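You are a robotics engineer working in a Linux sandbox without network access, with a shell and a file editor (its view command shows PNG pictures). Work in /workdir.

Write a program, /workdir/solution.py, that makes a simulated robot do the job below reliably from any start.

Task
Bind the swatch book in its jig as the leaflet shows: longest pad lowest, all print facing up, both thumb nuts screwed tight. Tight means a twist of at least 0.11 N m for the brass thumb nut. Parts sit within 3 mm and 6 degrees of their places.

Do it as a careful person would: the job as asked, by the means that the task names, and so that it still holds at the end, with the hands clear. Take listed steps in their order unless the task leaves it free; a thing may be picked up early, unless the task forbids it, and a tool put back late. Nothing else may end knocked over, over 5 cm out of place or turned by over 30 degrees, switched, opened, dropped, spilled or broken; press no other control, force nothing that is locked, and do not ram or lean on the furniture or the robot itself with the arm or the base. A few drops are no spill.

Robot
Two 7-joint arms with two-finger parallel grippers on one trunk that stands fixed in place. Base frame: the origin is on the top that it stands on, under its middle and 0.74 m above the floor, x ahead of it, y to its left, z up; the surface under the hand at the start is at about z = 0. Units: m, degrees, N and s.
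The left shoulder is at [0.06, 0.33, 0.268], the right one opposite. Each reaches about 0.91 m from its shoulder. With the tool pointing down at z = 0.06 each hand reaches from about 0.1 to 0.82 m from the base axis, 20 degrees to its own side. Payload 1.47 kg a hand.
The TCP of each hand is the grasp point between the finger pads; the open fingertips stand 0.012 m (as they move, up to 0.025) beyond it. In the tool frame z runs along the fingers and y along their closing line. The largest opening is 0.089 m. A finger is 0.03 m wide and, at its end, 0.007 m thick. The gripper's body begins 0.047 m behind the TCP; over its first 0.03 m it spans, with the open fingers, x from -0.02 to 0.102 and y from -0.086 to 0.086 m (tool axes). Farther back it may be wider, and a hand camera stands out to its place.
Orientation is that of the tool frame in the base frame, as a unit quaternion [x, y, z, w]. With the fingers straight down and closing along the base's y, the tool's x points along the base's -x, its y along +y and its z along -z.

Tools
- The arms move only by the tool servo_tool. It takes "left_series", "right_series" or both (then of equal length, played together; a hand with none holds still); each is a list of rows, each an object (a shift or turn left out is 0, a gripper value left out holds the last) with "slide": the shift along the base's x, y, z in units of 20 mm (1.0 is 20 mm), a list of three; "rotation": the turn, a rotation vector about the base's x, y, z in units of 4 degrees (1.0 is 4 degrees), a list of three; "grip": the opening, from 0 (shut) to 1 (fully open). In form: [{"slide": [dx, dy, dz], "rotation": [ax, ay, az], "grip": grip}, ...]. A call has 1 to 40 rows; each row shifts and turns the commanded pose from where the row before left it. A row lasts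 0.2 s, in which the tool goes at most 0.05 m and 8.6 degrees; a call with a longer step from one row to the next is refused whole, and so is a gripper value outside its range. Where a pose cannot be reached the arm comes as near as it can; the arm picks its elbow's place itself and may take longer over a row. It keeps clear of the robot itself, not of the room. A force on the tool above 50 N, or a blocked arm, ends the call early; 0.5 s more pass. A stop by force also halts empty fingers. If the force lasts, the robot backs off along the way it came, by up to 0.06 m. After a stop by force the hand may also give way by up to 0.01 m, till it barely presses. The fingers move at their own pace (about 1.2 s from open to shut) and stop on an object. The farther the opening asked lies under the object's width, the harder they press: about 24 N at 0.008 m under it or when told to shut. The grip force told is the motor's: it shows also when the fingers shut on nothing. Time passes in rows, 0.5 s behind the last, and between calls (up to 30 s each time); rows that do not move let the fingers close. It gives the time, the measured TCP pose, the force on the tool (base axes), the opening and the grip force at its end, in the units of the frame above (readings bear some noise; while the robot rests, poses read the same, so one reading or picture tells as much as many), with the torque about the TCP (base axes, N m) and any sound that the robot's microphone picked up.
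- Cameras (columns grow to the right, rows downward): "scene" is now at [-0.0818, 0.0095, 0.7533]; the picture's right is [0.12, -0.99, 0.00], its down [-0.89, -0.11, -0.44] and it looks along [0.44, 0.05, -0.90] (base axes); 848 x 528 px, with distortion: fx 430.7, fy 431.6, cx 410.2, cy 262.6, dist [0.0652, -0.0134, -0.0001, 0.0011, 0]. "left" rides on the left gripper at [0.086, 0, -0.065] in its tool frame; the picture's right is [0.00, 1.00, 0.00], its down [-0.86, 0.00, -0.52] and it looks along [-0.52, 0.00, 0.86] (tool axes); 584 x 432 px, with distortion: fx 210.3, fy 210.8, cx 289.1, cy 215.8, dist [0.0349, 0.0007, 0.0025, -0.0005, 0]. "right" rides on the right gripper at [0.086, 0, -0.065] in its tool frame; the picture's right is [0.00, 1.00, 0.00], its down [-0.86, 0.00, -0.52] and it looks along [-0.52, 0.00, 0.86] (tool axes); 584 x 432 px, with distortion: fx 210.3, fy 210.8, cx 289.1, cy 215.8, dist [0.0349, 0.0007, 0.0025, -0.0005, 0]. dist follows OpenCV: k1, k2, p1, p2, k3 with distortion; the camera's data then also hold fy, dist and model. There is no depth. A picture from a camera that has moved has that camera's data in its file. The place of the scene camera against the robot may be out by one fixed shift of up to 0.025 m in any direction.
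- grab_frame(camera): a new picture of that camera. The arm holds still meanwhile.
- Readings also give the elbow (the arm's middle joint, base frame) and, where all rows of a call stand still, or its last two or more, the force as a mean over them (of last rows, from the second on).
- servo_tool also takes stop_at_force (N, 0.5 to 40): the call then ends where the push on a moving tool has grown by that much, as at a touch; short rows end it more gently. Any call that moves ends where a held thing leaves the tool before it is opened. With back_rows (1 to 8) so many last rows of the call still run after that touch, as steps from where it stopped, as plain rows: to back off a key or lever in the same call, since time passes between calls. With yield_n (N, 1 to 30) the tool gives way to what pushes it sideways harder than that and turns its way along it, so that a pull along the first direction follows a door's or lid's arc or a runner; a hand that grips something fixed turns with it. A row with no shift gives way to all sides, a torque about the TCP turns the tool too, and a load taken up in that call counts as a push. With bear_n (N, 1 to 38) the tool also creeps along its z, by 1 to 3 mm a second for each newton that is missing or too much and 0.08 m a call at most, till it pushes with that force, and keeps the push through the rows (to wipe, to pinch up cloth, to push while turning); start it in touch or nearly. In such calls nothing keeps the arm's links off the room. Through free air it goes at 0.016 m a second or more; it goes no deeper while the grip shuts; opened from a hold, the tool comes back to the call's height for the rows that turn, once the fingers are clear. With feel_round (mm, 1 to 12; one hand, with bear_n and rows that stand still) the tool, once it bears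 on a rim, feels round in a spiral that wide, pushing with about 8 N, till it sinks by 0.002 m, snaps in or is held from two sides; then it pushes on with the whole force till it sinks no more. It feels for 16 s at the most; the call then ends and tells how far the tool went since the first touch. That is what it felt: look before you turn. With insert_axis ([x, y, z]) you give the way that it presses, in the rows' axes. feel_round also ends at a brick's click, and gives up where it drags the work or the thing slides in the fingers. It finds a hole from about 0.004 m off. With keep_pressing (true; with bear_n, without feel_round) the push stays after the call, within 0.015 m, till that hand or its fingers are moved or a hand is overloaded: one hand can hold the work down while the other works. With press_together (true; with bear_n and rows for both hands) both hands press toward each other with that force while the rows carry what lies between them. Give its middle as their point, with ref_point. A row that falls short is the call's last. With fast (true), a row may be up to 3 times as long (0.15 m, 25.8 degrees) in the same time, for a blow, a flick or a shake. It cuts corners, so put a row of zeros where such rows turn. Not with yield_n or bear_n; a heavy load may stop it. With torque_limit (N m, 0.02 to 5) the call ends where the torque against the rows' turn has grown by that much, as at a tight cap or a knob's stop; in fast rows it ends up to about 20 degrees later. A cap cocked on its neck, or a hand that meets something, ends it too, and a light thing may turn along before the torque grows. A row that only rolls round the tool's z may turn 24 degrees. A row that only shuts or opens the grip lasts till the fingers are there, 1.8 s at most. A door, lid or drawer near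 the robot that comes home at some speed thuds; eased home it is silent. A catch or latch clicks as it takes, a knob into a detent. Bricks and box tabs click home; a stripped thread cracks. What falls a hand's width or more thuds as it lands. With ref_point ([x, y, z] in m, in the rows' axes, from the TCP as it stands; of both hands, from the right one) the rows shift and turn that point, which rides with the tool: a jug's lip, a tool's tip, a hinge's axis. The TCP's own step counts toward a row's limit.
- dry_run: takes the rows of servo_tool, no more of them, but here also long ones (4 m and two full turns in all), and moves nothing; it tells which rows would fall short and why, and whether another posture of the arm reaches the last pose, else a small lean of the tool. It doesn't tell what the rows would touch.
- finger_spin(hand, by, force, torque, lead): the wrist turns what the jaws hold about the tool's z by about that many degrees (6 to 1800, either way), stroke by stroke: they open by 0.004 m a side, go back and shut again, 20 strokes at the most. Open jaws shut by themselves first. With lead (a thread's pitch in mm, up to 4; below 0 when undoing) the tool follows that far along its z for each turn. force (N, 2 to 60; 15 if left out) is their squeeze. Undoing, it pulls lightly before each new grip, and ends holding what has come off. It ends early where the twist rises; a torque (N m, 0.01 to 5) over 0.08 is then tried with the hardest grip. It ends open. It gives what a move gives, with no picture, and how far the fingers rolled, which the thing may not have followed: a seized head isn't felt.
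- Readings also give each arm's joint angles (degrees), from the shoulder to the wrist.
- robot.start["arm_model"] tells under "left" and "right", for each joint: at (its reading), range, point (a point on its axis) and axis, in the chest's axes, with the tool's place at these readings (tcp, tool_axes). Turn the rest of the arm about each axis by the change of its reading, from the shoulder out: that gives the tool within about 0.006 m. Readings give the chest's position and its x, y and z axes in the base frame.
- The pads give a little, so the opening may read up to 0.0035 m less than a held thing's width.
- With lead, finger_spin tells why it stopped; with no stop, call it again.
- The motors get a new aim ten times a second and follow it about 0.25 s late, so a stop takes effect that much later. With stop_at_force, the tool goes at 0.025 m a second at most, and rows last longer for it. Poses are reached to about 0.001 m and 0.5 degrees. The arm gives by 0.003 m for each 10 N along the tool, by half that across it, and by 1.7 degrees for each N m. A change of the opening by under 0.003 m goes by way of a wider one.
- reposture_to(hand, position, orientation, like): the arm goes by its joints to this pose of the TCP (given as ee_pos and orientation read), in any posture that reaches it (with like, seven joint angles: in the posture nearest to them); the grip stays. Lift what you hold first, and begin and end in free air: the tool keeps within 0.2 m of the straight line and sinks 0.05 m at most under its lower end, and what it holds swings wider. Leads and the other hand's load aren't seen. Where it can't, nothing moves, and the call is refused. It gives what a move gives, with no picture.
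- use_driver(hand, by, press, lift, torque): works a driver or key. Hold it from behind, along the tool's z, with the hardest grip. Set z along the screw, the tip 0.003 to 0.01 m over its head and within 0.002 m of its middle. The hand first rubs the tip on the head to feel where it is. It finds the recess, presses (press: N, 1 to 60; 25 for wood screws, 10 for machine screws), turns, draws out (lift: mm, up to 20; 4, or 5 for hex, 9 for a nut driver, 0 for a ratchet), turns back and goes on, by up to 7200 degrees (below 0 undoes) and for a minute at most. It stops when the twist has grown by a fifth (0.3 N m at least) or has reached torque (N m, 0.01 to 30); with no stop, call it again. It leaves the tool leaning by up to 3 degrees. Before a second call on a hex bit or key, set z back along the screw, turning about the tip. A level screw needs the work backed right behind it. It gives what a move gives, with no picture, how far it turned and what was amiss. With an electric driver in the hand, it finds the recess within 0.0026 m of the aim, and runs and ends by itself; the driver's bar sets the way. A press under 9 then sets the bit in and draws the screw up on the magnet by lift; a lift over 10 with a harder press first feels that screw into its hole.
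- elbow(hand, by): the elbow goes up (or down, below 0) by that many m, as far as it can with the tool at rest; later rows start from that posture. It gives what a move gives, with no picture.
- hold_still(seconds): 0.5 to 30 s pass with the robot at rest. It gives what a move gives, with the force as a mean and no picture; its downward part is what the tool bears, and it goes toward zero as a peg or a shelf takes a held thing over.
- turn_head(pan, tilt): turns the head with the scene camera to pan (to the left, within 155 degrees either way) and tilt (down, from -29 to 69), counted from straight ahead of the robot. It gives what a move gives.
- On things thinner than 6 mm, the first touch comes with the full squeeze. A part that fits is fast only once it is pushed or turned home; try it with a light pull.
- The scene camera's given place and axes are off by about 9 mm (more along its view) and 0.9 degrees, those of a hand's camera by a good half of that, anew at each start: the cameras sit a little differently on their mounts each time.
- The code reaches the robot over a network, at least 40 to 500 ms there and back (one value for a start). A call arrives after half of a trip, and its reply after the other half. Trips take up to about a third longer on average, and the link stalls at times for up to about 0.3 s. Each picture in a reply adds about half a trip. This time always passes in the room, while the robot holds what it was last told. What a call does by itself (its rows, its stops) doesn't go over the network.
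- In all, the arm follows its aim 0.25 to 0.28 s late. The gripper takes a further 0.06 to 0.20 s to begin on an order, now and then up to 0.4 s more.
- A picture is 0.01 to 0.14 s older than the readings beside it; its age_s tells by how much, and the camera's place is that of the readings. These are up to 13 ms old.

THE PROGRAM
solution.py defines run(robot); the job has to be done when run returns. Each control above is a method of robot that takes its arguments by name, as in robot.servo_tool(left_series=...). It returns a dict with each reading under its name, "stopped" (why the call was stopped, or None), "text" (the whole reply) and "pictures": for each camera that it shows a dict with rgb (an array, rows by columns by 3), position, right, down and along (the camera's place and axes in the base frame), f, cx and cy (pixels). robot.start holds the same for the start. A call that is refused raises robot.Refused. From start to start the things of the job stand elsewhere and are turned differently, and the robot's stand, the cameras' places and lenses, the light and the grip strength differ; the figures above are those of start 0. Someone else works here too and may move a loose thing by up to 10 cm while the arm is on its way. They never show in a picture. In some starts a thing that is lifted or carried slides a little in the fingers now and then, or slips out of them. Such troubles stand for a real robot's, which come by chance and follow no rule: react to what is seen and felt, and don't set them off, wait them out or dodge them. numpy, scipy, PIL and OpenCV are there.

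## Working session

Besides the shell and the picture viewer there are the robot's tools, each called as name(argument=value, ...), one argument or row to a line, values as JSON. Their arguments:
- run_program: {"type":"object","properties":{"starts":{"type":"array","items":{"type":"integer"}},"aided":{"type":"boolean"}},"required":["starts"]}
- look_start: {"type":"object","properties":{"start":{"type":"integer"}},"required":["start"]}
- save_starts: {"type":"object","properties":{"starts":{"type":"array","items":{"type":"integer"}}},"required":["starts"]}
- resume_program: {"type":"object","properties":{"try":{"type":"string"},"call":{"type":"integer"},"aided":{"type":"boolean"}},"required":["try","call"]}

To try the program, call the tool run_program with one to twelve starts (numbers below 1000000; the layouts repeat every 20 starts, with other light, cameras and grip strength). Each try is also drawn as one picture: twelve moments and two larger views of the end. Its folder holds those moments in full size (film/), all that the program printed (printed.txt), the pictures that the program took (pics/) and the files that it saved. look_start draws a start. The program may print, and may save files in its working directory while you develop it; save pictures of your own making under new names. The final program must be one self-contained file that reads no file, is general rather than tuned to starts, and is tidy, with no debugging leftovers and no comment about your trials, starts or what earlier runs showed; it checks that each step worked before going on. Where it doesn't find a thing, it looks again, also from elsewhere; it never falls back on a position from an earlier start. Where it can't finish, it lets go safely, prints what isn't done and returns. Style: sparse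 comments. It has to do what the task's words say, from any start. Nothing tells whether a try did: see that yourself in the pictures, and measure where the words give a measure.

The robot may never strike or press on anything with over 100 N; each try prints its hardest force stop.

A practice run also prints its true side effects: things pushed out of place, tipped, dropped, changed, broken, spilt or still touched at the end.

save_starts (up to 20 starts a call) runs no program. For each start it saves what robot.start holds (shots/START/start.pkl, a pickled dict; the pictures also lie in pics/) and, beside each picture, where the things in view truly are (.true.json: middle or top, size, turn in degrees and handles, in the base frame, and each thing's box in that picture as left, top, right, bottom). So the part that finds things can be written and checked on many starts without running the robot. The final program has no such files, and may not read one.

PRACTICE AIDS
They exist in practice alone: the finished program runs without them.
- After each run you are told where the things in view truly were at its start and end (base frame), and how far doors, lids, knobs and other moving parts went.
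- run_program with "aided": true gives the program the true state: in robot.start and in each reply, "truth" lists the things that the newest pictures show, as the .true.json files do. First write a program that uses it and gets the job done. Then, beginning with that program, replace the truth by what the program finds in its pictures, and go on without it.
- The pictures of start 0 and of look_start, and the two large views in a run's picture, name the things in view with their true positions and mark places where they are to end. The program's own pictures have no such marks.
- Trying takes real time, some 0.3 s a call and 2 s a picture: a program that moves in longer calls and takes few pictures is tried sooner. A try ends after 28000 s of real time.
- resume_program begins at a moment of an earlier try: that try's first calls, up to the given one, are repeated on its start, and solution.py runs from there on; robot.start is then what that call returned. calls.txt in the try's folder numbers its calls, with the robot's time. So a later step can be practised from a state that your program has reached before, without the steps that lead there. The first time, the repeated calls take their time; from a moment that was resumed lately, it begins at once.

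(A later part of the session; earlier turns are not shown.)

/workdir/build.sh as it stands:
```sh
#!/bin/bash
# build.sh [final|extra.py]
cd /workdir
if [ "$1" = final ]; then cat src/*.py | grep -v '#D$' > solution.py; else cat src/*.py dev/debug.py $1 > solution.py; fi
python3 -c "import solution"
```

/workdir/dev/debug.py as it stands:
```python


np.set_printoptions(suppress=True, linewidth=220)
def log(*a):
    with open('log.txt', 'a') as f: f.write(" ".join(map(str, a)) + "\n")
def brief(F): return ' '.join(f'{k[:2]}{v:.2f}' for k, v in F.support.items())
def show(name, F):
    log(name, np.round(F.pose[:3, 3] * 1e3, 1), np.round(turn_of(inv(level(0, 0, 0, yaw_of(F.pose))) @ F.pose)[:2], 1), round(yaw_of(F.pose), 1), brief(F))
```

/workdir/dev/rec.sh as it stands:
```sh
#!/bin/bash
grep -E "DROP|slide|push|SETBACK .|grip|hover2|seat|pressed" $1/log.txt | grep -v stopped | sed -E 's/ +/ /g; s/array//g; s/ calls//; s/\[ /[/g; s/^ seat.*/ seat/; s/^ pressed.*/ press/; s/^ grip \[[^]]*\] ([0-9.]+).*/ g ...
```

```bash
cd /workdir; cat runs/040_start10/log.txt | cut -c1-170 | grep -v "dry\|flat" | head -50; echo; sed -n '/DROP blue pad 0/,/DROP green pad 0/p' runs/038_start10/log.txt | grep -v "dry\|flat" | cut -c1-150; dev/rec.sh runs/038_start23
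```

```text
jig right [309.3 109.4  11. ] [0 0] 90.0
  mount [ -5.72   0.6  -11.33] [ 0.07 -0.43 -0.31]
jig left [309.4 109.8  11. ] [0 0] 90.0
  mount [-3.19 -0.85 -2.64] [-0.37 -0.09  0.31]
green pad lap 0 1 [0.33 0.15] 86
  hover1 [327.  222.2  25. ] [-39.5   9.4] 84.0 he0.83 ho0.97 si0.77
  hover2 [327.  222.   24.7] [-38.8   9.8] 84.4 he0.86 ho0.97 si0.82
  cost 0.65
  push green pad [0.31  0.053 0.049] [0.011 0.109]
  dragged 0 [ 0.012  0.111 -0.   ] [ 0.2  0.6 -0.3]
green pad lap 0 1 [0.331 0.266] 84
  hover1 [320.9 260.3   5.5] [0.2 8.3] 91.5 he0.00 ho1.00 si0.98
  hover2 [321.  261.1   7.2] [-0.8  8.4] 91.5 he0.00 ho1.00 si0.85
  low [321.3 260.9   6.7] [0.3 8. ] 91.4 he0.00 ho1.00 si0.88
  grip [-0.7 -0.   0.1] 0.0579 [0.  0.1 1.2]
  held [ -0.4  -0.1 -16.1] [-0.4 -0.8  0.2] off [-1.3  0.7 70.8] he0.78 ho0.97 si0.96 0.0579
  held [  0.2  -0.1 -16.1] [-0.5 -0.6  0.2] off [ 0.1 -0.4 52. ] he1.00 ho0.97 si0.96 0.0579
    left 428.6 [0.3099 0.0434 0.068 ] [ 0.1 -0.1  0.1] ['stopped in row 4 (left hand): the force on the tool changed by as much as was asked; the commanded pose now li']
  down to 36.8 27.8 [ 0.1 -0.1  0.1]
    left 433.2 [0.3117 0.0429 0.0674] [-0.4  0.2  1. ] ['stopped in row 20 (left hand): the force on the tool changed by as much as was asked; the commanded pose now l']
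  down to 36.1 27.1 [-0.4  0.2  1. ]
    left 438.2 [0.3111 0.0431 0.0608] [-0.5 -0.1  0.8] ['stopped in row 22 (left hand): the force on the tool changed by as much as was asked; the commanded pose now l']
  down to 29.0 20.0 [-0.5 -0.1  0.8]
    left 442.8 [0.3109 0.0435 0.0606] [-1.2  0.7  0.2] ['stopped in row 19 (left hand): the force on the tool changed by as much as was asked; the commanded pose now l']
  lowered [ 0.8 -1.3 35.1] he0.83 ho0.90 si0.73
  release at 20.0 [-1.2  0.7  0.2]
  posts [ 0.48 -0.71] po0.97
  seat [-0.9 -0.7 20.5] [-0.1 -7.4  1. ] he0.78 ho0.75 si0.95
    left 451.2 [0.3115 0.0885 0.0677] [-0.2 -0.2  0.1] ['stopped in row 13 (left hand): the force on the tool changed by as much as was asked; the commanded pose now l']
  pressed to 18.7 [-0.2 -0.2  0.1]
  pressed to -1.3 [-2.1  1.6  4.9]
  posts [-0.12 -0.2 ] po1.00
  seat [ 0.1 -0.2  0.8] [-0.2  0.1  1.2] he1.00 ho0.85 si0.92
  posts [0.12 0.26] po1.00
  seat [0.2 0.3 0.2] [0.4 0.4 0.6] he0.94 ho0.85 si0.97

DROP blue pad 0 calls [(array([-17., -54.,   0.]), -83.0, 18, [0.0, 0.022])]
SETBACK 
blue pad lap 0 1 [0.351 0.114] 86
  hover1 [354.2 168.6  10.7] [12.1  0.6] 96.9 he0.67 ho1.00 si0.85
  hover2 [354.2 169.   12.8] [13.2  1.4] 96.9 he0.75 ho0.93 si0.88
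  low [354.6 168.9  11.7] [15.3  2. ] 97.3 he1.00 ho1.00 si0.72
  grip [-0.3  0.7  0.7] 0.0578 [ 0.6 -0.2  0.6]
DROP blue pad 1 calls [(array([-15., -58.,   0.]), -82.0, 17, [0.0, 0.021])]
SETBACK 
blue pad lap 0 1 [0.353 0.093] 94
  hover1 [356.7 169.8   9.8] [14.3  0.2] 98.2 he1.00 ho0.97 si0.92
  hover2 [356.5 169.9  11.9] [15.9  0.9] 98.2 he1.00 ho0.99 si0.86
  low [356.9 169.7  11.7] [17.   0.4] 98.1 he1.00 ho0.82 si0.80
  cost 0.49
  push blue pad [0.329 0.082 0.016] [0.059 0.008]
  dragged 0 [0.059 0.008 0.001] [ 0.4 -0.9 -0.4]
blue pad lap 0 1 [0.427 0.102] 98
  hover1 [359.4 170.7   9. ] [12.3  0.7] 99.5 he1.00 ho1.00 si0.87
  hover2 [359.9 170.9  11.2] [11.6  1. ] 99.7 he1.00 ho0.95 si0.82
  low [360.3 171.1  11.1] [13.8  1.6] 100.2 he1.00 ho0.82 si0.75
  grip [-1.5  4.7 -5.5] 0.0374 [ 7.6 -1.6  3.6]
    SHORT left [0.385 0.099 0.063] [-0.0041  0.0017 -0.0027] [16.5, 9.3, 14.6, 135.5, 11.4, 45.2, 122.0]
SETBACK the blue pad was not gripped
blue pad lap 0 1 [0.373 0.096] 100
  hover1 [363.9 170.9   8.3] [ 9.8 -0. ] 93.1 he1.00 ho0.97 si0.83
  hover2 [363.7 171.1  12.2] [12.3  0.9] 93.2 he0.86 ho0.89 si0.82
  low [363.9 170.5  10.8] [13.6  2.2] 93.9 he0.56 ho0.95 si0.70
    left 221.2 [0.3716 0.1428 0.0391] [-0.3  0.1  0.8] ['stopped in row 5 (left hand): the force on the tool changed by as much as was asked; the comm
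  grip [ -0.7  -0.4 -11.1] 0.0732 [-0.3  0.1  0.8]
SETBACK the blue pad was not gripped
blue pad lap 0 1 [0.368 0.095] 93
  hover1 [363.2 170.8   8.9] [10.3  0.3] 93.3 he1.00 ho0.95 si0.82
  hover2 [363.1 171.   11.6] [11.2  0.6] 93.3 he0.94 ho0.91 si0.86
  cost 0.58
  slide blue pad [0.345 0.09  0.018] [0.044 0.041]
    left 237.8 [0.3464 0.0891 0.0387] [1.  0.5 0.6] ['stopped in row 20 (left hand): the force on the tool changed by as much as was asked; the comman
    SHORT left [0.39  0.13  0.038] [ 0.0003  0.0009 -0.0094] [13.8, 8.2, 16.6, 146.6, -5.9, 25.5, 129.1]
  dragged 0 [ 0.045  0.041 -0.015] [ 0.7 -0.5  0.4]
blue pad lap 0 1 [0.411 0.136] 93
  hover1 [376.6 194.4   3.5] [-0.7 -0.5] 101.7 he1.00 ho0.82 si0.92
  cost 0.5
  slide blue pad [0.394 0.12  0.004] [0.021 0.013]
    left 255.3 [0.3931 0.1207 0.0278] [-1.   0.9  0.7] ['stopped in row 18 (left hand): the force on the tool changed by as much as was asked; the com
  dragged 0 [ 0.021  0.013 -0.001] [-2.2 -1.3  5.6]
blue pad lap 0 1 [0.414 0.133] 102
  hover1 [395.  205.2   6.8] [-6.8  1.9] 103.1 he1.00 ho0.90 si0.68
  hover2 [395.2 205.1   5.6] [-0.5 -0. ] 102.9 he1.00 ho0.93 si0.81
  low [395.7 205.    4.5] [-0. -0.] 102.8 he1.00 ho1.00 si0.83
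  grip [-0.5 -0.3 -0.9] 0.0579 [-0.2  0.5  1.3]
  held [ -0.1  -0.1 -16.4] [0.1 0.1 0. ] off [ 1.2 -0.9 70.9] he1.00 ho1.00 si1.00 0.0579
  held [  0.1  -0.1 -16.4] [0. 0. 0.] off [-0.   0.4 51.4] he1.00 ho1.00 si0.98 0.0579
    left 283.5 [0.3085 0.0804 0.0615] [ 0.   0.9 -1.7] ['stopped in row 7 (left hand): the force on the tool changed by as much as was asked; the comm
  down to 29.7 25.2 [ 0.   0.9 -1.7]
    left 285.9 [0.3089 0.0792 0.0617] [ 0.1  0.4 -1.4] ['stopped in row 9 (left hand): the force on the tool changed by as much as was asked; the comm
  down to 29.9 25.4 [ 0.1  0.4 -1.4]
  down to 5.5 1.0 [-0.4  0.  -0.2]
  lowered [-0.8 -0.5 10.2] he0.56 ho0.82 si1.00
  release at 0.8 [-0.4  0.  -0.2]
  posts [-0.47  0.  ] po1.00
  seat [ 0.  -0.3  0.2] [-0.2  0.1 -0.5] he1.00 ho0.80 si0.98
green pad lap 0 0.79 [0.304 0.285] 98
  hover1 [299.5 363.8  16. ] [-0.5  0. ] 97.8 he1.00 ho1.00 si0.93
  low [299.7 363.5  16.5] [-0. -0.] 97.8 he0.94 ho1.00 si0.97
  grip [0.6 0.7 0.2] 0.058 [0.9 0.6 0.7]
DROP green pad 0 calls [(array([ 43., -16.,  22.]), -94.0, 22, [0.0, 0.066])]
 grip 0.0578 |
DROP purple 0 [(([-92., 3., 22.]), -85.0, 11, [0.011, 0.054])] | h2 z51.1 [-0.5 -10.4] | grip 0.0578 |
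DROP purple 1 [(([-103., 86., -9.]), -90.0, 0, [0.0, 0.005])] | push z0.001 [-0.015 -0.084] | h2 z6.6 [5.1 -0.1] | slide z0.005 [-0.014 -0.038] | h2 z7.2 [6.2 -0. ] |!! has moved | grip 0.0583 | seat | grip 0.0581 |
DROP blue 0 [(([-54., -6., 27.]), -95.0, 13, [0.016, 0.061])] | h2 z57.2 [0.7 -11.9] | grip 0.0577 |
DROP blue 1 [(([-76., 55., -1.]), -91.0, 16, [0.0, 0.021])] | h2 z15. [-20.7 -0.3] | push z0.016 [-0.06 0.001] | h2 z12.2 [-13.7 -0.1] | slide z0.017 [-0.08 0.03] | grip 0.058 | seat | slide z0.017 [0.079 -0.004] | h2 z16.4 [-0.1 0. ] | slide z0.016 [0.082 -0.004] | grip 0.058 |
DROP green 0 [(([-27., 6., 32.]), -94.0, 15, [0.02, 0.067])] | h2 z62.1 [0.8 -14.2] | grip 0.0581 |
DROP green 1 [(([-55., -61., -1.]), -87.0, 16, [0.0, 0.02])] | h2 z12.9 [11.2 0.6] | slide z0.019 [0.039 0.009] | grip 0.0583 | seat | grip 0.0582 |
DROP yellow 0 [(([-75., -3., 27.]), -85.0, 9, [0.024, 0.052])] | h2 z50. [-0.4 -8.8] | grip 0.0582 |
DROP yellow 1 [(([6., -57., 3.]), -81.0, 25, [0.0, 0.029])] | h2 z16. [24.5 1. ] | push z0.025 [0.122 0.068] | h2 z12.4 [16. 0.6] | push z0.014 [0.042 -0.074] | h2 z10.8 [6.8 -1.1] | grip 0.0582 | seat | grip 0.0582 |
DROP orange 0 [(([97., -31., 3.]), -86.0, 3, [0.008, 0.02])] | grip 0.0579 |
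DROP orange 1 [(([17., -57., -2.]), -87.0, 13, [0.0, 0.018])] | h2 z10.7 [12.6 1. ] | slide z0.018 [0.083 0.02 ] | grip 0.0581 | seat | grip 0.0582 |
DROP pink 0 [(([-84., 26., 25.]), -86.0, 0, [0.033, 0.038])] | grip 0.058 |
DROP pink 1 [(([-88., -17., 25.]), -64.0, 0, [0.033, 0.038])] | grip 0.058 | seat | press | press | press | seat | grip 0.058 |
DROP front 0 [(([-29., 1., 30.]), -89.0, 3, [0.038, 0.044])] | h2 z41.8 [-2.6 -0. ] | seat | press | seat |SETBACK end of test |
```

```bash
cd /workdir; ./build.sh
```

```text
(no output)
```

run_program(
  starts=[26,27,28,29,30,31,32,33,34,35],
)

```text
start 26: the program ran to its end; ended at 901 s after 354 calls; force stops 0; side effects: none; picture: runs/041_start26/film.png
truly, at the start (base frame, m): purple card pad middle [0.315, -0.461, 0.014], turned -77.0 degrees; blue card pad middle [0.333, 0.181, 0.014], turned -76.0 degrees; green card pad middle [0.158, 0.136, 0.014], turned -76.0 degrees; yellow card pad middle [0.403, -0.441, 0.014], turned -77.0 degrees; orange card pad middle [0.246, 0.159, 0.014], turned -76.0 degrees; pink card pad middle [0.227, -0.481, 0.014], turned -77.0 degrees; front cover middle [0.421, -0.138, 0.014], turned -103.0 degrees; brass thumb nut middle [0.233, -0.038, 0.007], turned 166.0 degrees; brass thumb nut middle [0.181, -0.217, 0.007], turned -143.0 degrees; cover rest middle [0.421, -0.138, 0.006], turned -103.0 degrees; leaflet middle [0.634, -0.23, 0.133], turned -98.0 degrees; card rest middle [0.315, -0.461, 0.006], turned -77.0 degrees; back cover middle [0.31, -0.13, 0.028], turned -90.0 degrees; card rest middle [0.246, 0.159, 0.006], turned -76.0 degrees
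truly, at the end (base frame, m): purple card pad middle [0.31, -0.127, 0.013], turned -90.0 degrees; blue card pad middle [0.31, -0.118, 0.018], turned -90.0 degrees; green card pad middle [0.31, -0.108, 0.022], turned -90.0 degrees; yellow card pad middle [0.31, -0.098, 0.027], turned -90.0 degrees; orange card pad middle [0.31, -0.089, 0.031], turned -90.0 degrees; pink card pad middle [0.31, -0.079, 0.036], turned -90.0 degrees; front cover middle [0.31, -0.07, 0.039], turned -90.0 degrees; brass thumb nut middle [0.292, -0.041, 0.047], turned -130.0 degrees; brass thumb nut middle [0.33, -0.041, 0.047], turned -171.0 degrees; card rest middle [0.315, -0.461, 0.006], turned -77.0 degrees
Setback: the purple pad slipped out of the fingers
The swatch book is bound and both thumb nuts are tight.

start 27: the program ran to its end; ended at 762 s after 312 calls; force stops 0; side effects: none; picture: runs/041_start27/film.png
truly, at the start (base frame, m): purple card pad middle [0.273, -0.289, 0.014], turned -107.0 degrees; blue card pad middle [0.402, 0.21, 0.014], turned -113.0 degrees; green card pad middle [0.237, 0.282, 0.014], turned -113.0 degrees; yellow card pad middle [0.36, -0.315, 0.014], turned -107.0 degrees; orange card pad middle [0.319, 0.246, 0.014], turned -113.0 degrees; pink card pad middle [0.187, -0.264, 0.014], turned -107.0 degrees; front cover middle [0.423, -0.081, 0.014], turned -78.0 degrees; brass thumb nut middle [0.484, 0.38, 0.007], turned 174.0 degrees; brass thumb nut middle [0.224, 0.052, 0.007], turned 54.0 degrees; leaflet middle [0.608, -0.034, 0.133], turned -90.0 degrees; cover rest middle [0.423, -0.081, 0.006], turned -78.0 degrees; card rest middle [0.319, 0.246, 0.006], turned -113.0 degrees; back cover middle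 [0.31, -0.03, 0.028], turned -90.0 degrees; card rest middle [0.273, -0.289, 0.006], turned -107.0 degrees; cover board carton middle [0.7, 0.41, 0.045], turned -88.0 degrees
truly, at the end (base frame, m): purple card pad middle [0.31, -0.026, 0.013], turned -90.0 degrees; blue card pad middle [0.31, -0.018, 0.018], turned -90.0 degrees; green card pad middle [0.31, -0.008, 0.022], turned -90.0 degrees; yellow card pad middle [0.31, 0.002, 0.027], turned -90.0 degrees; orange card pad middle [0.31, 0.012, 0.031], turned -90.0 degrees; pink card pad middle [0.31, 0.021, 0.036], turned -90.0 degrees; front cover middle [0.309, 0.031, 0.039], turned -90.0 degrees; brass thumb nut middle [0.329, 0.06, 0.047], turned 125.0 degrees; brass thumb nut middle [0.291, 0.059, 0.047], turned 97.0 degrees
The swatch book is bound and both thumb nuts are tight.

start 28: the program ran to its end; ended at 902 s after 352 calls; force stops 0; side effects: none; picture: runs/041_start28/film.png
truly, at the start (base frame, m): purple card pad middle [0.305, -0.317, 0.014], turned -117.0 degrees; blue card pad middle [0.414, 0.283, 0.014], turned -93.0 degrees; green card pad middle [0.235, 0.292, 0.014], turned -93.0 degrees; yellow card pad middle [0.385, -0.359, 0.014], turned -117.0 degrees; orange card pad middle [0.325, 0.287, 0.014], turned -93.0 degrees; pink card pad middle [0.225, -0.276, 0.014], turned -117.0 degrees; front cover middle [0.44, -0.012, 0.014], turned -96.0 degrees; brass thumb nut middle [0.21, -0.129, 0.007], turned -4.0 degrees; brass thumb nut middle [0.172, -0.124, 0.007], turned -32.0 degrees; card rest middle [0.325, 0.287, 0.006], turned -93.0 degrees; leaflet middle [0.614, 0.04, 0.133], turned -93.0 degrees; back cover middle [0.31, -0.03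, 0.028], turned -90.0 degrees; card rest middle [0.305, -0.317, 0.006], turned -117.0 degrees; cover rest middle [0.44, -0.012, 0.006], turned -96.0 degrees; cover board carton middle [0.7, 0.41, 0.045], turned -88.0 degrees
truly, at the end (base frame, m): purple card pad middle [0.311, -0.027, 0.013], turned -90.0 degrees; blue card pad middle [0.311, -0.017, 0.018], turned -90.0 degrees; green card pad middle [0.31, -0.008, 0.022], turned -90.0 degrees; yellow card pad middle [0.31, 0.002, 0.027], turned -90.0 degrees; orange card pad middle [0.31, 0.011, 0.031], turned -90.0 degrees; pink card pad middle [0.31, 0.021, 0.036], turned -90.0 degrees; front cover middle [0.31, 0.03, 0.039], turned -90.0 degrees; brass thumb nut middle [0.329, 0.059, 0.047], turned 62.0 degrees; brass thumb nut middle [0.291, 0.059, 0.047], turned 29.0 degrees
Setback: the green pad slipped out of the fingers
Setback: the orange pad slipped out of the fingers
The swatch book is bound and both thumb nuts are tight.

start 29: the program ran to its end; ended at 818 s after 365 calls; force stops 0; side effects: none; picture: runs/041_start29/film.png
truly, at the start (base frame, m): purple card pad middle [0.309, -0.459, 0.014], turned -106.0 degrees; blue card pad middle [0.269, 0.086, 0.014], turned -110.0 degrees; green card pad middle [0.099, 0.148, 0.014], turned -110.0 degrees; yellow card pad middle [0.395, -0.484, 0.014], turned -106.0 degrees; orange card pad middle [0.184, 0.117, 0.014], turned -110.0 degrees; pink card pad middle [0.222, -0.434, 0.014], turned -106.0 degrees; front cover middle [0.425, -0.269, 0.014], turned -68.0 degrees; brass thumb nut middle [0.168, -0.167, 0.007], turned -80.0 degrees; brass thumb nut middle [0.366, 0.141, 0.007], turned 113.0 degrees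; cover rest middle [0.425, -0.269, 0.006], turned -68.0 degrees; leaflet middle [0.606, -0.231, 0.133], turned -86.0 degrees; card rest middle [0.309, -0.459, 0.006], turned -106.0 degrees; back cover middle [0.26, -0.18, 0.028], turned -90.0 degrees; card rest middle [0.184, 0.117, 0.006], turned -110.0 degrees; binding post carton middle [0.63, -0.61, 0.025], turned -95.0 degrees; cover board carton middle [0.65, 0.26, 0.045], turned -88.0 degrees
truly, at the end (base frame, m): purple card pad middle [0.261, -0.177, 0.013], turned -90.0 degrees; blue card pad middle [0.261, -0.167, 0.018], turned -90.0 degrees; green card pad middle [0.261, -0.158, 0.022], turned -90.0 degrees; yellow card pad middle [0.261, -0.148, 0.027], turned -90.0 degrees; orange card pad middle [0.261, -0.138, 0.031], turned -90.0 degrees; pink card pad middle [0.261, -0.129, 0.036], turned -90.0 degrees; front cover middle [0.261, -0.119, 0.039], turned -90.0 degrees; brass thumb nut middle [0.28, -0.091, 0.047], turned -44.0 degrees; brass thumb nut middle [0.242, -0.091, 0.047], turned 118.0 degrees; card rest middle [0.309, -0.459, 0.006], turned -106.0 degrees
Setback: the purple pad slipped out of the fingers
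Setback: the orange pad slipped out of the fingers
The swatch book is bound and both thumb nuts are tight.

start 30: the program ran to its end; ended at 796 s after 315 calls; force stops 0; side effects: none; picture: runs/041_start30/film.png
truly, at the start (base frame, m): purple card pad middle [0.4, -0.249, 0.014], turned -78.0 degrees; blue card pad middle [0.488, 0.321, 0.014], turned -82.0 degrees; green card pad middle [0.309, 0.297, 0.014], turned -82.0 degrees; yellow card pad middle [0.488, -0.231, 0.014], turned -78.0 degrees; orange card pad middle [0.399, 0.309, 0.014], turned -82.0 degrees; pink card pad middle [0.311, -0.267, 0.014], turned -78.0 degrees; front cover middle [0.47, 0.058, 0.014], turned -62.0 degrees; brass thumb nut middle [0.392, 0.142, 0.007], turned -52.0 degrees; brass thumb nut middle [0.163, 0.085, 0.007], turned 93.0 degrees; card rest middle [0.399, 0.309, 0.006], turned -82.0 degrees; cover board carton middle [0.7, 0.46, 0.045], turned -88.0 degrees; back cover middle [0.31, 0.02, 0.028], turned -90.0 degrees; card rest middle [0.4, -0.249, 0.006], turned -78.0 degrees; cover rest middle [0.47, 0.058, 0.006], turned -62.0 degrees; leaflet middle [0.669, -0.095, 0.133], turned -89.0 degrees
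truly, at the end (base frame, m): purple card pad middle [0.311, 0.023, 0.013], turned -90.0 degrees; blue card pad middle [0.311, 0.033, 0.018], turned -89.0 degrees; green card pad middle [0.311, 0.042, 0.022], turned -90.0 degrees; yellow card pad middle [0.311, 0.052, 0.027], turned -89.0 degrees; orange card pad middle [0.31, 0.061, 0.031], turned -90.0 degrees; pink card pad middle [0.31, 0.071, 0.036], turned -89.0 degrees; front cover middle [0.31, 0.08, 0.039], turned -89.0 degrees; brass thumb nut middle [0.328, 0.109, 0.047], turned 168.0 degrees; brass thumb nut middle [0.29, 0.109, 0.047], turned 159.0 degrees
The swatch book is bound and both thumb nuts are tight.

start 31: the program ran to its end; ended at 744 s after 308 calls; force stops 0; side effects: none; picture: runs/041_start31/film.png
truly, at the start (base frame, m): purple card pad middle [0.357, -0.217, 0.014], turned -77.0 degrees; blue card pad middle [0.541, 0.353, 0.014], turned -106.0 degrees; green card pad middle [0.368, 0.404, 0.014], turned -106.0 degrees; yellow card pad middle [0.445, -0.197, 0.014], turned -77.0 degrees; orange card pad middle [0.454, 0.379, 0.014], turned -106.0 degrees; pink card pad middle [0.27, -0.238, 0.014], turned -77.0 degrees; front cover middle [0.426, 0.081, 0.014], turned -67.0 degrees; brass thumb nut middle [0.218, -0.037, 0.007], turned -77.0 degrees; brass thumb nut middle [0.474, 0.181, 0.007], turned 14.0 degrees; card rest middle [0.454, 0.379, 0.006], turned -106.0 degrees; cover rest middle [0.426, 0.081, 0.006], turned -67.0 degrees; back cover middle [0.31, 0.07, 0.028], turned -90.0 degrees; leaflet middle [0.662, -0.014, 0.133], turned -88.0 degrees; card rest middle [0.357, -0.217, 0.006], turned -77.0 degrees; cover board carton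 middle [0.7, 0.51, 0.045], turned -88.0 degrees
truly, at the end (base frame, m): purple card pad middle [0.31, 0.073, 0.013], turned -90.0 degrees; blue card pad middle [0.31, 0.082, 0.018], turned -90.0 degrees; green card pad middle [0.31, 0.092, 0.022], turned -90.0 degrees; yellow card pad middle [0.31, 0.102, 0.027], turned -90.0 degrees; orange card pad middle [0.31, 0.11, 0.031], turned -90.0 degrees; pink card pad middle [0.31, 0.12, 0.036], turned -90.0 degrees; front cover middle [0.31, 0.13, 0.039], turned -90.0 degrees; brass thumb nut middle [0.292, 0.159, 0.047], turned -6.0 degrees; brass thumb nut middle [0.33, 0.159, 0.047], turned -157.0 degrees
Setback: the front cover is not seated on the stack
The swatch book is bound and both thumb nuts are tight.

start 32: the program ran to its end; ended at 1296 s after 567 calls; force stops 0; side effects: none; picture: runs/041_start32/film.png
truly, at the start (base frame, m): purple card pad middle [0.326, -0.351, 0.014], turned -103.0 degrees; blue card pad middle [0.435, 0.281, 0.014], turned -109.0 degrees; green card pad middle [0.264, 0.339, 0.014], turned -109.0 degrees; yellow card pad middle [0.414, -0.371, 0.014], turned -103.0 degrees; orange card pad middle [0.349, 0.31, 0.014], turned -109.0 degrees; pink card pad middle [0.238, -0.331, 0.014], turned -103.0 degrees; front cover middle [0.465, -0.044, 0.014], turned -96.0 degrees; brass thumb nut middle [0.168, -0.007, 0.007], turned 71.0 degrees; brass thumb nut middle [0.393, -0.041, 0.007], turned -22.0 degrees; card rest middle [0.349, 0.31, 0.006], turned -109.0 degrees; cover rest middle [0.465, -0.044, 0.006], turned -96.0 degrees; back cover middle [0.31, -0.03, 0.028], turned -90.0 degrees; leaflet middle [0.63, -0.09, 0.133], turned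 -93.0 degrees; cover board carton middle [0.7, 0.41, 0.045], turned -88.0 degrees; card rest middle [0.326, -0.351, 0.006], turned -103.0 degrees
truly, at the end (base frame, m): purple card pad middle [0.312, -0.027, 0.013], turned -90.0 degrees; blue card pad middle [0.312, -0.017, 0.018], turned -90.0 degrees; green card pad middle [0.312, -0.008, 0.022], turned -90.0 degrees; yellow card pad middle [0.311, 0.002, 0.027], turned -90.0 degrees; orange card pad middle [0.311, 0.011, 0.031], turned -90.0 degrees; pink card pad middle [0.311, 0.02, 0.036], turned -89.0 degrees; front cover middle [0.311, 0.03, 0.039], turned -90.0 degrees; brass thumb nut middle [0.33, 0.059, 0.047], turned 139.0 degrees; brass thumb nut middle [0.292, 0.059, 0.047], turned -137.0 degrees; card rest middle [0.326, -0.351, 0.006], turned -103.0 degrees
Setback: the green pad slipped out of the fingers
Setback: the front cover slipped out of the fingers
The swatch book is bound and both thumb nuts are tight.

start 33: the program ran to its end; ended at 796 s after 327 calls; force stops 0; side effects: none; picture: runs/041_start33/film.png
truly, at the start (base frame, m): purple card pad middle [0.245, -0.466, 0.014], turned -83.0 degrees; blue card pad middle [0.414, 0.188, 0.014], turned -82.0 degrees; green card pad middle [0.236, 0.163, 0.014], turned -82.0 degrees; yellow card pad middle [0.335, -0.455, 0.014], turned -83.0 degrees; orange card pad middle [0.325, 0.176, 0.014], turned -82.0 degrees; front cover middle [0.433, -0.161, 0.014], turned -71.0 degrees; brass thumb nut middle [0.355, -0.299, 0.007], turned -139.0 degrees; brass thumb nut middle [0.5, -0.033, 0.007], turned 61.0 degrees; card rest middle [0.325, 0.176, 0.006], turned -82.0 degrees; cover rest middle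 [0.433, -0.161, 0.006], turned -71.0 degrees; card rest middle [0.245, -0.466, 0.006], turned -83.0 degrees; back cover middle [0.31, -0.13, 0.028], turned -90.0 degrees; leaflet middle [0.664, -0.048, 0.133], turned -92.0 degrees; binding post carton middle [0.68, -0.56, 0.025], turned -95.0 degrees
truly, at the end (base frame, m): purple card pad middle [0.31, -0.126, 0.013], turned -90.0 degrees; blue card pad middle [0.31, -0.117, 0.018], turned -90.0 degrees; green card pad middle [0.31, -0.107, 0.022], turned -90.0 degrees; yellow card pad middle [0.31, -0.098, 0.027], turned -90.0 degrees; orange card pad middle [0.31, -0.089, 0.031], turned -90.0 degrees; pink card pad middle [0.31, -0.079, 0.036], turned -90.0 degrees; front cover middle [0.31, -0.069, 0.039], turned -90.0 degrees; brass thumb nut middle [0.329, -0.04, 0.047], turned -129.0 degrees; brass thumb nut middle [0.291, -0.04, 0.047], turned -21.0 degrees; card rest middle [0.245, -0.466, 0.006], turned -83.0 degrees
Setback: the blue pad slipped out of the fingers
The swatch book is bound and both thumb nuts are tight.

start 34: the program ran to its end; ended at 1296 s after 562 calls; force stops 0; side effects: none; picture: runs/041_start34/film.png
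truly, at the start (base frame, m): purple card pad middle [0.233, -0.542, 0.014], turned -118.0 degrees; blue card pad middle [0.36, 0.033, 0.014], turned -112.0 degrees; green card pad middle [0.193, 0.1, 0.014], turned -112.0 degrees; yellow card pad middle [0.312, -0.585, 0.014], turned -118.0 degrees; orange card pad middle [0.276, 0.066, 0.014], turned -112.0 degrees; pink card pad middle [0.154, -0.5, 0.014], turned -118.0 degrees; front cover middle [0.471, -0.26, 0.014], turned -91.0 degrees; brass thumb nut middle [0.457, -0.173, 0.007], turned -98.0 degrees; brass thumb nut middle [0.389, -0.155, 0.007], turned 131.0 degrees; card rest middle [0.276, 0.066, 0.006], turned -112.0 degrees; back cover middle [0.31, -0.23, 0.028], turned -90.0 degrees; cover rest middle [0.471, -0.26, 0.006], turned -91.0 degrees; leaflet middle [0.636, -0.261, 0.133], turned -91.0 degrees; card rest middle [0.233, -0.542, 0.006], turned -118.0 degrees
truly, at the end (base frame, m): purple card pad middle [0.31, -0.226, 0.013], turned -90.0 degrees; blue card pad middle [0.31, -0.218, 0.018], turned -90.0 degrees; green card pad middle [0.31, -0.208, 0.022], turned -90.0 degrees; yellow card pad middle [0.31, -0.198, 0.027], turned -90.0 degrees; orange card pad middle [0.31, -0.189, 0.031], turned -90.0 degrees; pink card pad middle [0.31, -0.179, 0.036], turned -90.0 degrees; front cover middle [0.31, -0.17, 0.039], turned -90.0 degrees; brass thumb nut middle [0.292, -0.141, 0.047], turned 154.0 degrees; brass thumb nut middle [0.33, -0.141, 0.047], turned 177.0 degrees; card rest middle [0.233, -0.542, 0.006], turned -118.0 degrees
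Setback: the orange pad slipped out of the fingers
Setback: the orange pad was not gripped
Setback: the thumb nut slipped out of the fingers
Setback: the thumb nut slipped out of the fingers
Setback: the thumb nut slipped out of the fingers
The swatch book is bound and both thumb nuts are tight.

start 35: the program ran to its end; ended at 816 s after 361 calls; force stops 0; side effects: none; picture: runs/041_start35/film.png
truly, at the start (base frame, m): purple card pad middle [0.255, -0.207, 0.014], turned -69.0 degrees; blue card pad middle [0.44, 0.379, 0.014], turned -85.0 degrees; green card pad middle [0.261, 0.364, 0.014], turned -85.0 degrees; yellow card pad middle [0.339, -0.175, 0.014], turned -69.0 degrees; orange card pad middle [0.351, 0.372, 0.014], turned -85.0 degrees; pink card pad middle [0.171, -0.24, 0.014], turned -69.0 degrees; front cover middle [0.376, 0.103, 0.014], turned -94.0 degrees; brass thumb nut middle [0.334, 0.22, 0.007], turned 179.0 degrees; brass thumb nut middle [0.18, 0.193, 0.007], turned 109.0 degrees; leaflet middle [0.603, 0.047, 0.133], turned -94.0 degrees; cover rest middle [0.376, 0.103, 0.006], turned -94.0 degrees; back cover middle [0.26, 0.07, 0.028], turned -90.0 degrees; card rest middle [0.351, 0.372, 0.006], turned -85.0 degrees; card rest middle [0.255, -0.207, 0.006], turned -69.0 degrees; cover board carton middle [0.65, 0.51, 0.045], turned -88.0 degrees
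truly, at the end (base frame, m): purple card pad middle [0.261, 0.074, 0.013], turned -90.0 degrees; blue card pad middle [0.26, 0.083, 0.018], turned -90.0 degrees; green card pad middle [0.26, 0.092, 0.022], turned -90.0 degrees; yellow card pad middle [0.26, 0.102, 0.027], turned -90.0 degrees; orange card pad middle [0.26, 0.112, 0.031], turned -90.0 degrees; pink card pad middle [0.26, 0.121, 0.036], turned -90.0 degrees; front cover middle [0.26, 0.131, 0.039], turned -90.0 degrees; brass thumb nut middle [0.279, 0.159, 0.047], turned -111.0 degrees; brass thumb nut middle [0.241, 0.159, 0.047], turned -92.0 degrees; card rest middle [0.351, 0.372, 0.006], turned -85.0 degrees
Setback: the purple pad slipped out of the fingers
Setback: the pink pad slipped out of the fingers
The swatch book is bound and both thumb nuts are tight.
```

```bash
cd /workdir; for r in 31 32 34; do echo "== $r"; grep -vE "flat|jig|mount|held|down to|posts|release|lowered|stopped in row|spin|  nut \[" runs/041_start$r/log.txt | cut -c1-150 | sed -E 's/ +/ /g' > /tmp/l$r.txt; wc -l /tmp/l$r.txt; done; sed -n '/^front cover lap/,/thumb nut lap/p' runs/041_start31/log.txt | cut -c1-170
```

```text
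== 31
63 /tmp/l31.txt
== 32
167 /tmp/l32.txt
== 34
136 /tmp/l34.txt
front cover lap 0 0.53 [0.415 0.094] 112
  hover1 [415.3 108.7  14.7] [0.6 0.5] 112.8 he1.00 ho0.95 si0.88 ta1.00
   flat [415.2 108.7  15. ] [0. 0.] 112.9 he1.00 ho0.78 si0.88 ta1.00
   flat [415.3 108.6  15. ] [-0. -0.] 113.0 he0.94 ho0.85 si0.90 ta1.00
  low [415.3 108.6  15. ] [-0. -0.] 113.0 he0.94 ho0.85 si0.90 ta1.00
  grip [ 0.6 -0.5 -0.4] 0.0582 [-0.1  0.   1.1]
  held [ -0.1  -0.3 -16.2] [ 0.3 -0.1 -0.1] off [ 0.8  1.  70. ] he1.00 ho0.85 si1.00 ta1.00 0.0582
  held [  0.2  -0.4 -16. ] [ 0.4 -0.1 -0. ] off [-0.5 -0.5 50.6] he0.94 ho0.93 si1.00 ta1.00 0.0582
    left 296.1 [0.3108 0.13   0.0664] [-0.2 -0.8 -0.2] ['stopped in row 4 (left hand): the force on the tool changed by as much as was asked; the commanded pose now li']
  down to 36.4 9.4 [-0.2 -0.8 -0.2]
  down to 28.8 1.8 [ 0.8 -0.3 -0.3]
  lowered [-0.1 -0.3 31.6] he1.00 ho0.62 si0.78 ta1.00
  release at 1.6 [ 0.8 -0.3 -0.3]
  posts [0.01 0.21] po1.00
  seat [ 3.6 -1.3  6.9] [-0.1 -2.9  0.2] he0.94 ho0.53 si0.97 ta1.00
SETBACK the front cover is not seated on the stack
front cover lap 0 1 [0.311 0.13 ] 90
  hover1 [311.  158.2  39.4] [-0.1 -0.4] 90.3 he1.00 ho0.28 si1.00 ta1.00
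  posts [ 0.03 -0.15] po1.00
  seat [ 0.3 -0.1  0.5] [ 0.1 -0.4  0.2] he1.00 ho0.62 si1.00 ta1.00
    left 313.1 [0.3124 0.1391 0.0645] [-0.1 -0.2  1.8] ['stopped in row 14 (left hand): the force on the tool changed by as much as was asked; the commanded pose now l']
  pressed to -1.0 [-0.1 -0.2  1.8]
  posts [-0.37 -0.01] po1.00
  seat [ 3.1 -1.8  6.4] [-0.  -2.7  0.2] he0.94 ho0.65 si1.00 ta1.00
thumb nut lap 0 0.48 [0.465 0.185] 0
```

```bash
cd /workdir; sed -n '/^green pad lap/,$p' /tmp/l32.txt | cut -c1-125 | head -150
```

```text
green pad lap 0 0.81 [0.258 0.342] 71
 hover1 [284.3 402.2 16. ] [-0.9 -0.1] 71.4 he1.00 ho1.00 si0.95
 low [284.6 402.3 16.5] [-0. -0.] 71.4 he0.89 ho1.00 si0.90
 grip [-1.9 -0.6 -0.2] 0.0582 [ 0.2 0.2 -0.1]
SETBACK the green pad slipped out of the fingers
green pad lap 0 1 [0.297 0.079] 78
 hover1 [321.7 157.4 9.6] [ 0.6 22.4] 72.8 he0.50 ho0.95 si1.00
 hover2 [321.6 157.5 10.3] [-1.1 22.9] 72.8 he0.25 ho0.97 si0.95
 low [321.8 157.7 10.4] [-0.4 23. ] 72.7 he0.94 ho1.00 si0.95
 grip [-0.7 -0.1 1.2] 0.0582 [ 0.6 -0.4 0.1]
 seat [-0.6 -0. -0. ] [-0.4 0.5 0.3] he1.00 ho0.75 si1.00
yellow pad lap 0 0.79 [ 0.416 -0.369] 77
 hover1 [ 425.7 -315. 16.1] [0.3 0.7] 77.2 he1.00 ho1.00 si1.00
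 low [ 425.6 -315.1 16.5] [-0. 0.] 77.2 he1.00 ho1.00 si1.00
 grip [ 0.2 -0. 0.1] 0.0577 [0.7 0.5 0.1]
 seat [ 0.8 -0.5 16.3] [ 0.1 -6.3 0.5] he0.61 ho0.93 si1.00
 pressed to 14.5 [-0.5 0.2 0.3]
 pressed to -0.5 [-0.7 -1.1 4.2]
 seat [ 1.6 -0.2 0.2] [0. 0.2 0.7] he1.00 ho0.75 si1.00
orange pad lap 0 0.81 [0.343 0.312] 71
 hover1 [363.5 355.4 16.4] [-0.6 0.8] 71.5 he1.00 ho1.00 si1.00
 low [363.5 355.3 16.5] [-0. 0.] 71.4 he0.61 ho1.00 si1.00
 grip [-0.3 -0.3 0.5] 0.058 [ 0.3 -0.2 1.4]
 seat [-0.2 -0.4 1. ] [ 0.1 0.5 -0.1] he1.00 ho0.82 si1.00
pink pad lap 0 0.81 [ 0.243 -0.329] 77
 hover1 [ 245.9 -294.1 15.5] [0.7 0.4] 77.1 he1.00 ho1.00 si1.00
 low [ 246. -293.8 16.5] [-0. 0.] 77.2 he0.00 ho1.00 si1.00
 grip [-0.8 1.6 0.8] 0.058 [0.3 0.6 0.1]
 seat [ 1.3 -0.8 6.8] [ 0.5 -4.2 0.2] he0.89 ho0.33 si1.00
 pressed to 6.6 [-0.6 -0.9 1. ]
 pressed to 6.5 [-0.5 -1.4 2.2]
 pressed to 6.5 [-1.7 -0.3 1.3]
 pressed to 6.5 [-0.8 -0.7 3.1]
 seat [-0.7 -0.8 7.8] [ 0.3 -4.5 0.1] he0.89 ho1.00 si0.70
 pressed to 6.8 [-0.9 -0.3 0.2]
 pressed to 6.7 [-1. -0.5 0.4]
 pressed to -0.5 [-0.3 0.1 4.8]
 seat [-1.4 0.4 0.4] [-0.5 0.4 0.5] he1.00 ho0.42 si1.00
front cover lap 0 0.51 [ 0.46 -0.061] 87
 hover1 [467.4 -15.7 12.4] [0.4 0.8] 84.3 he0.72 ho0.82 si0.95 ta1.00
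 low [467.4 -15.6 15. ] [-0. -0.] 84.5 he0.33 ho0.85 si0.90 ta1.00
 grip [-0.9 0.3 -0.2] 0.0581 [-0.9 -0.4 0.2]
SETBACK the front cover slipped out of the fingers
front cover lap 0 1 [0.313 0.029] 90
 hover1 [355.5 56.1 22.5] [48.1 0.1] 90.5 he0.78 ho0.82 si1.00 ta0.94
 hover2 [355.4 56.4 23.1] [48.1 0.1] 90.5 he0.83 ho0.80 si1.00 ta0.94
 cost 0.1
 push front cover [0.316 0.027 0.039] [0.06 0.001]
 dragged 0 [ 0.061 0. -0.001] [ 0. 0.1 -0.3]
front cover lap 0 1 [0.416 0.028] 90
 hover1 [360.5 55.8 18.1] [39.2 -0. ] 90.8 he0.83 ho0.88 si0.97 ta0.89
 hover2 [361.9 56.8 21.3] [41.2 -0.4] 90.5 he0.83 ho0.82 si0.97 ta0.92
 cost 0.42
 push front cover [ 0.363 -0.037 0.012] [-0.001 0.14 ]
 dragged 0 [0. 0.139 0. ] [1.2 0.7 0.5]
front cover lap 0 1 [0.361 0.168] 90
 hover1 [364.6 91.5 26.5] [-4.2 1.5] 89.8 he1.00 ho0.50 si0.72 ta0.44
 hover1 [368. 74.2 25.1] [11.7 -6.9] 90.2 he0.50 ho0.60 si0.95 ta0.89
 hover2 [368. 74.7 26.3] [11.2 -7.1] 90.2 he0.58 ho0.40 si0.57 ta0.86
 hover1 [367.2 75.5 35.9] [17.3 -3.9] 90.1 he0.44 ho0.45 si0.93 ta0.28
 hover2 [367.8 72.5 22.1] [11.9 -5.9] 90.0 he0.53 ho0.31 si0.54 ta0.81
 hover1 [367.3 73.7 22. ] [11.5 -5.9] 90.5 he0.78 ho0.60 si0.95 ta0.89
 hover2 [367.3 74.5 23.8] [11.4 -6. ] 90.3 he0.58 ho0.35 si0.58 ta0.86
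front cover lap 0 0.51 [ 0.46 -0.061] 87
 hover1 [381.4 61.5 40.8] [ 8.9 -1.7] 89.5 ho0.47 si0.92 ta0.17
 hover1 [368.3 72.1 25.2] [10.8 -8.2] 89.9 he0.78 ho0.53 si0.92 ta0.89
 hover2 [368.3 72.1 25.1] [10.1 -8.2] 89.7 he0.75 ho0.36 si0.49 ta0.83
 hover1 [366.4 75. 32.1] [16.2 -2.3] 90.2 he0.67 ho0.50 si0.93 ta0.39
 hover2 [367. 14.4 14. ] [-11. 6.1] -89.9 he0.86 ho0.31 si0.47 ta0.61
 hover1 [367.3 75.1 21.7] [11.4 -4.7] 90.7 he0.50 ho0.55 si0.95 ta0.89
 hover2 [369.5 71. 13.2] [13.6 -2.5] 89.5 he0.72 ho0.56 si0.49 ta0.89
front cover lap 0 0.38 [ 0.315 -0.128] 180
 hover1 [363.7 -9.6 29. ] [-29.9 -0.2] -90.1 he0.28 ho0.35 si0.95 ta0.22
 hover1 [368.4 72.6 24.5] [11. -7.8] 89.9 he0.72 ho0.57 si0.97 ta0.89
 hover2 [368.4 73. 25.5] [11. -8.] 89.9 he0.64 ho0.35 si0.56 ta0.89
 hover1 [366.1 74.8 29.2] [10.5 2.4] 90.1 he0.56 ho0.57 si0.88 ta0.22
 hover2 [367.9 72.5 21.4] [12.7 -5.6] 89.2 he0.67 ho0.40 si0.46 ta0.83
 hover1 [367.3 74. 23.1] [11.1 -6.3] 90.5 he0.67 ho0.55 si0.95 ta0.89
 hover2 [369.4 66.3 2.3] [10.7 0.9] 91.4 he0.44 ho0.50 si0.57 ta0.94
front cover lap 0 0.32 [ 0.56 -0.214] 112
 hover1 [ 570.2 -160.3 19.9] [22.7 0.4] 86.4 he1.00 ho0.23 si1.00 ta0.22
 hover2 [ 569. -212.3 27.4] [-7.6 1.2] -92.3 he0.28 ho0.20 si0.75 ta0.61
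 hover1 [ 563.7 -159.1 25.4] [39.6 2.3] 85.8 he0.28 ho0.38 si0.95 ta0.22
 hover2 [ 568. -163.7 12.6] [36.2 -0.1] 86.6 he0.28 ho0.23 si0.74 ta0.17
 hover1 [ 564.6 -160.1 13.8] [44.6 -0.1] 86.8 he0.50 ho0.33 si0.97 ta0.11
 hover2 [ 566.2 -160.8 8.2] [43.4 -0.2] 86.6 he0.39 ho0.21 si0.74 ta0.22
 hover1 [ 562. -160. 13.8] [12.3 7.4] 83.5 he0.39 ho0.45 si0.88 ta0.39
 hover2 [ 560.6 -155. 24.2] [-26.1 -0.2] 87.0 he0.25 ho0.17 si0.75 ta0.19
front cover lap 1 0.57 [0.369 0.045] 96
 hover1 [367.1 73.2 21.4] [ 8.9 -5.5] 90.4 he0.83 ho0.57 si0.95 ta0.89
 hover2 [367.4 73.4 22.3] [10.8 -5.8] 90.1 he0.64 ho0.26 si0.58 ta0.89
 hover1 [367.5 73.6 24.1] [11.2 -6.8] 90.5 he0.50 ho0.55 si0.97 ta0.89
 hover2 [367.5 73.9 25.4] [10.4 -7. ] 90.4 he0.44 ho0.30 si0.57 ta0.89
 hover1 [366.5 76.9 31. ] [10.2 -7.1] 90.1 he0.72 ho0.42 si0.93 ta0.83
 hover2 [368.1 72.6 22.8] [11.6 -6.2] 90.1 he0.72 ho0.34 si0.47 ta0.89
 hover1 [367.3 73.3 22.2] [10.7 -6.4] 90.3 he0.72 ho0.38 si0.93 ta0.83
 hover2 [370. 66.8 2.7] [11.8 1. ] 90.2 he0.19 ho0.45 si0.57 ta0.97
front cover lap 1 0.24 [ 0.576 -0.189] 87
 hover1 [ 573.1 -164.3 -3.5] [33. 3.9] 85.5 he0.44 ho0.38 si0.97 ta0.11
 hover2 [ 556.2 -217.7 26.7] [7.2 4. ] -89.6 he0.17 ho0.28 si0.60 ta0.33
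 hover1 [ 561.8 -156.7 29.1] [41.1 0.4] 86.6 he0.33 ho0.35 si0.95 ta0.28
 hover2 [ 566.7 -161.4 13.7] [38. -0.6] 86.8 he0.33 ho0.15 si0.74 ta0.11
 hover1 [ 565.2 -158.3 10.2] [43.3 1.7] 86.4 he0.33 ho0.50 si0.93 ta0.28
 hover2 [ 565.1 -158.3 11.1] [43.5 0.3] 86.5 he0.36 ho0.25 si0.76 ta0.17
 hover1 [ 563.6 -157.8 30.8] [34.9 1.2] 86.2 he0.17 ho0.33 si0.97 ta0.28
 hover2 [ 570.2 -161.9 14. ] [30.3 -0.1] 86.7 he0.33 ho0.16 si0.72 ta0.14
front cover lap 1 0.16 [0.626 0.688] 180
 hover1 [514.8 641.5 41.2] [-44.2 -6.3] 166.5 he0.17 ho0.53 si0.17 ta0.33
 hover2 [515.2 642.4 36.4] [-12.9 -23.3] 167.9 he0.14 ho0.12 si0.46 ta0.08
 hover1 [549.3 640. 27. ] [-28.4 -2.7] 0.3 he0.22 ho0.25 si1.00 ta0.28
 hover2 [556.1 635.7 14. ] [-4.2 1. ] -0.0 he0.08 ho0.19 si0.75 ta0.08
 hover1 [554.4 635.2 31.8] [-41.9 -5.4] 0.7 he0.17 ho0.28 si1.00 ta0.44
 hover2 [550.2 631.5 28. ] [39.9 7.5] -0.1 he0.06 ho0.15 si0.91 ta0.17
 hover1 [476.3 627.3 34. ] [-37.6 -4.7] 179.7 he0.39 ho0.28 si0.88 ta0.17
 hover2 [480.6 626.7 23.9] [-34.2 -2.7] 179.3 he0.25 ho0.11 si0.79 ta0.14
front cover lap 1 0.15 [ 0.608 -0.034] 69
 hover1 [593.2 -11.5 21.9] [-2.8 34. ] 65.8 he0.44 ho0.35 si0.92 ta0.50
 hover2 [585.7 -14.7 26.3] [28.4 -9.5] 77.3 he0.33 ho0.36 si0.65 ta0.25
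 hover1 [591.5 -17.1 27.4] [-8.9 28.9] 65.3 he0.17 ho0.30 si0.88 ta0.28
 hover2 [586.6 -12.9 42.5] [ 0.5 -13.3] 79.4 he0.28 ho0.29 si0.71 ta0.25
 hover1 [592.6 -21.3 4.7] [ 5.3 41.1] 64.8 he0.17 ho0.47 si1.00 ta0.22
 hover2 [586.6 -14.1 35.4] [ 16.3 -10.1] 78.0 he0.22 ho0.34 si0.70 ta0.25
 hover1 [594.1 -7.8 28. ] [-25.8 24.5] 65.6 he0.78 ho0.25 si0.92 ta0.22
 hover2 [574.9 -69.8 33. ] [ 4.5 12.6] -101.1 he0.25 ho0.23 si0.74 ta0.41
front cover lap 2 0.34 [0.349 0.074] 137
 hover1 [377.6 67. -2.8] [18.2 5.5] 88.2 he0.44 ho0.38 si0.90 ta1.00
 hover2 [368.8 70.2 10.5] [13. -1.1] 90.1 he0.36 ho0.71 si0.78 ta0.94
 cost 0.11
 push front cover [ 0.381 -0.018 0.001] [-0. 0.11]
 dragged 0 [0. 0.112 0. ] [0.2 0.1 4. ]
front cover lap 0 1 [0.369 0.151] 90
 hover1 [378.9 172.8 2.1] [ 0.5 -0.2] 90.6 he1.00 ho0.72 si1.00 ta1.00
 low [378.7 172.9 3. ] [-0. -0.] 90.7 he1.00 ho0.78 si1.00 ta1.00
 grip [-0.1 -0.3 -1.1] 0.0578 [-1. -0.3 0.4]
 seat [-0.9 -0.4 0.2] [-2.9 0.3 0.4] he1.00 ho0.60 si0.85 ta1.00
 pressed to 0.3 [1.4 0.2 2.3]
 seat [-0.2 -0.4 1.2] [-2.6 0.5 0.3] he1.00 ho0.55 si0.92 ta1.00
thumb nut lap 0 0.45 [ 0.156 -0.025] 0
 nut? [167. -7. 10.] [167.1 -7.9 7.1] 57 10 nu0.95
 hole [1.57, 2.05]
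 nut grasp right 0 0 0.0 [ 0. 0. -1.]
 post [1.34 0.53] po1.00
 nut depth [-0.62 0.31 -2.48] [-0.7 -1.3 1.8]
 nut depth [-0.62 0.31 -2.48] [-0.7 -1.3 1.8]
 right 1063.1 [0.329 0.0587 0.0712] [0. 0.4 0.5] ['stopped: the twist at the wrist rose to the torque asked for']
thumb nut lap 0 0.45 [ 0.156 -0.025] 0
thumb nut lap 0 0.4 [ 0.386 -0.059] 0
 nut? [392. -41. 11.] [392.4 -42. 7.4] 100 10 nu0.92
 hole [1.32, 1.58]
 nut grasp right 180 0 0.0 [ 0. 0. -1.]
```

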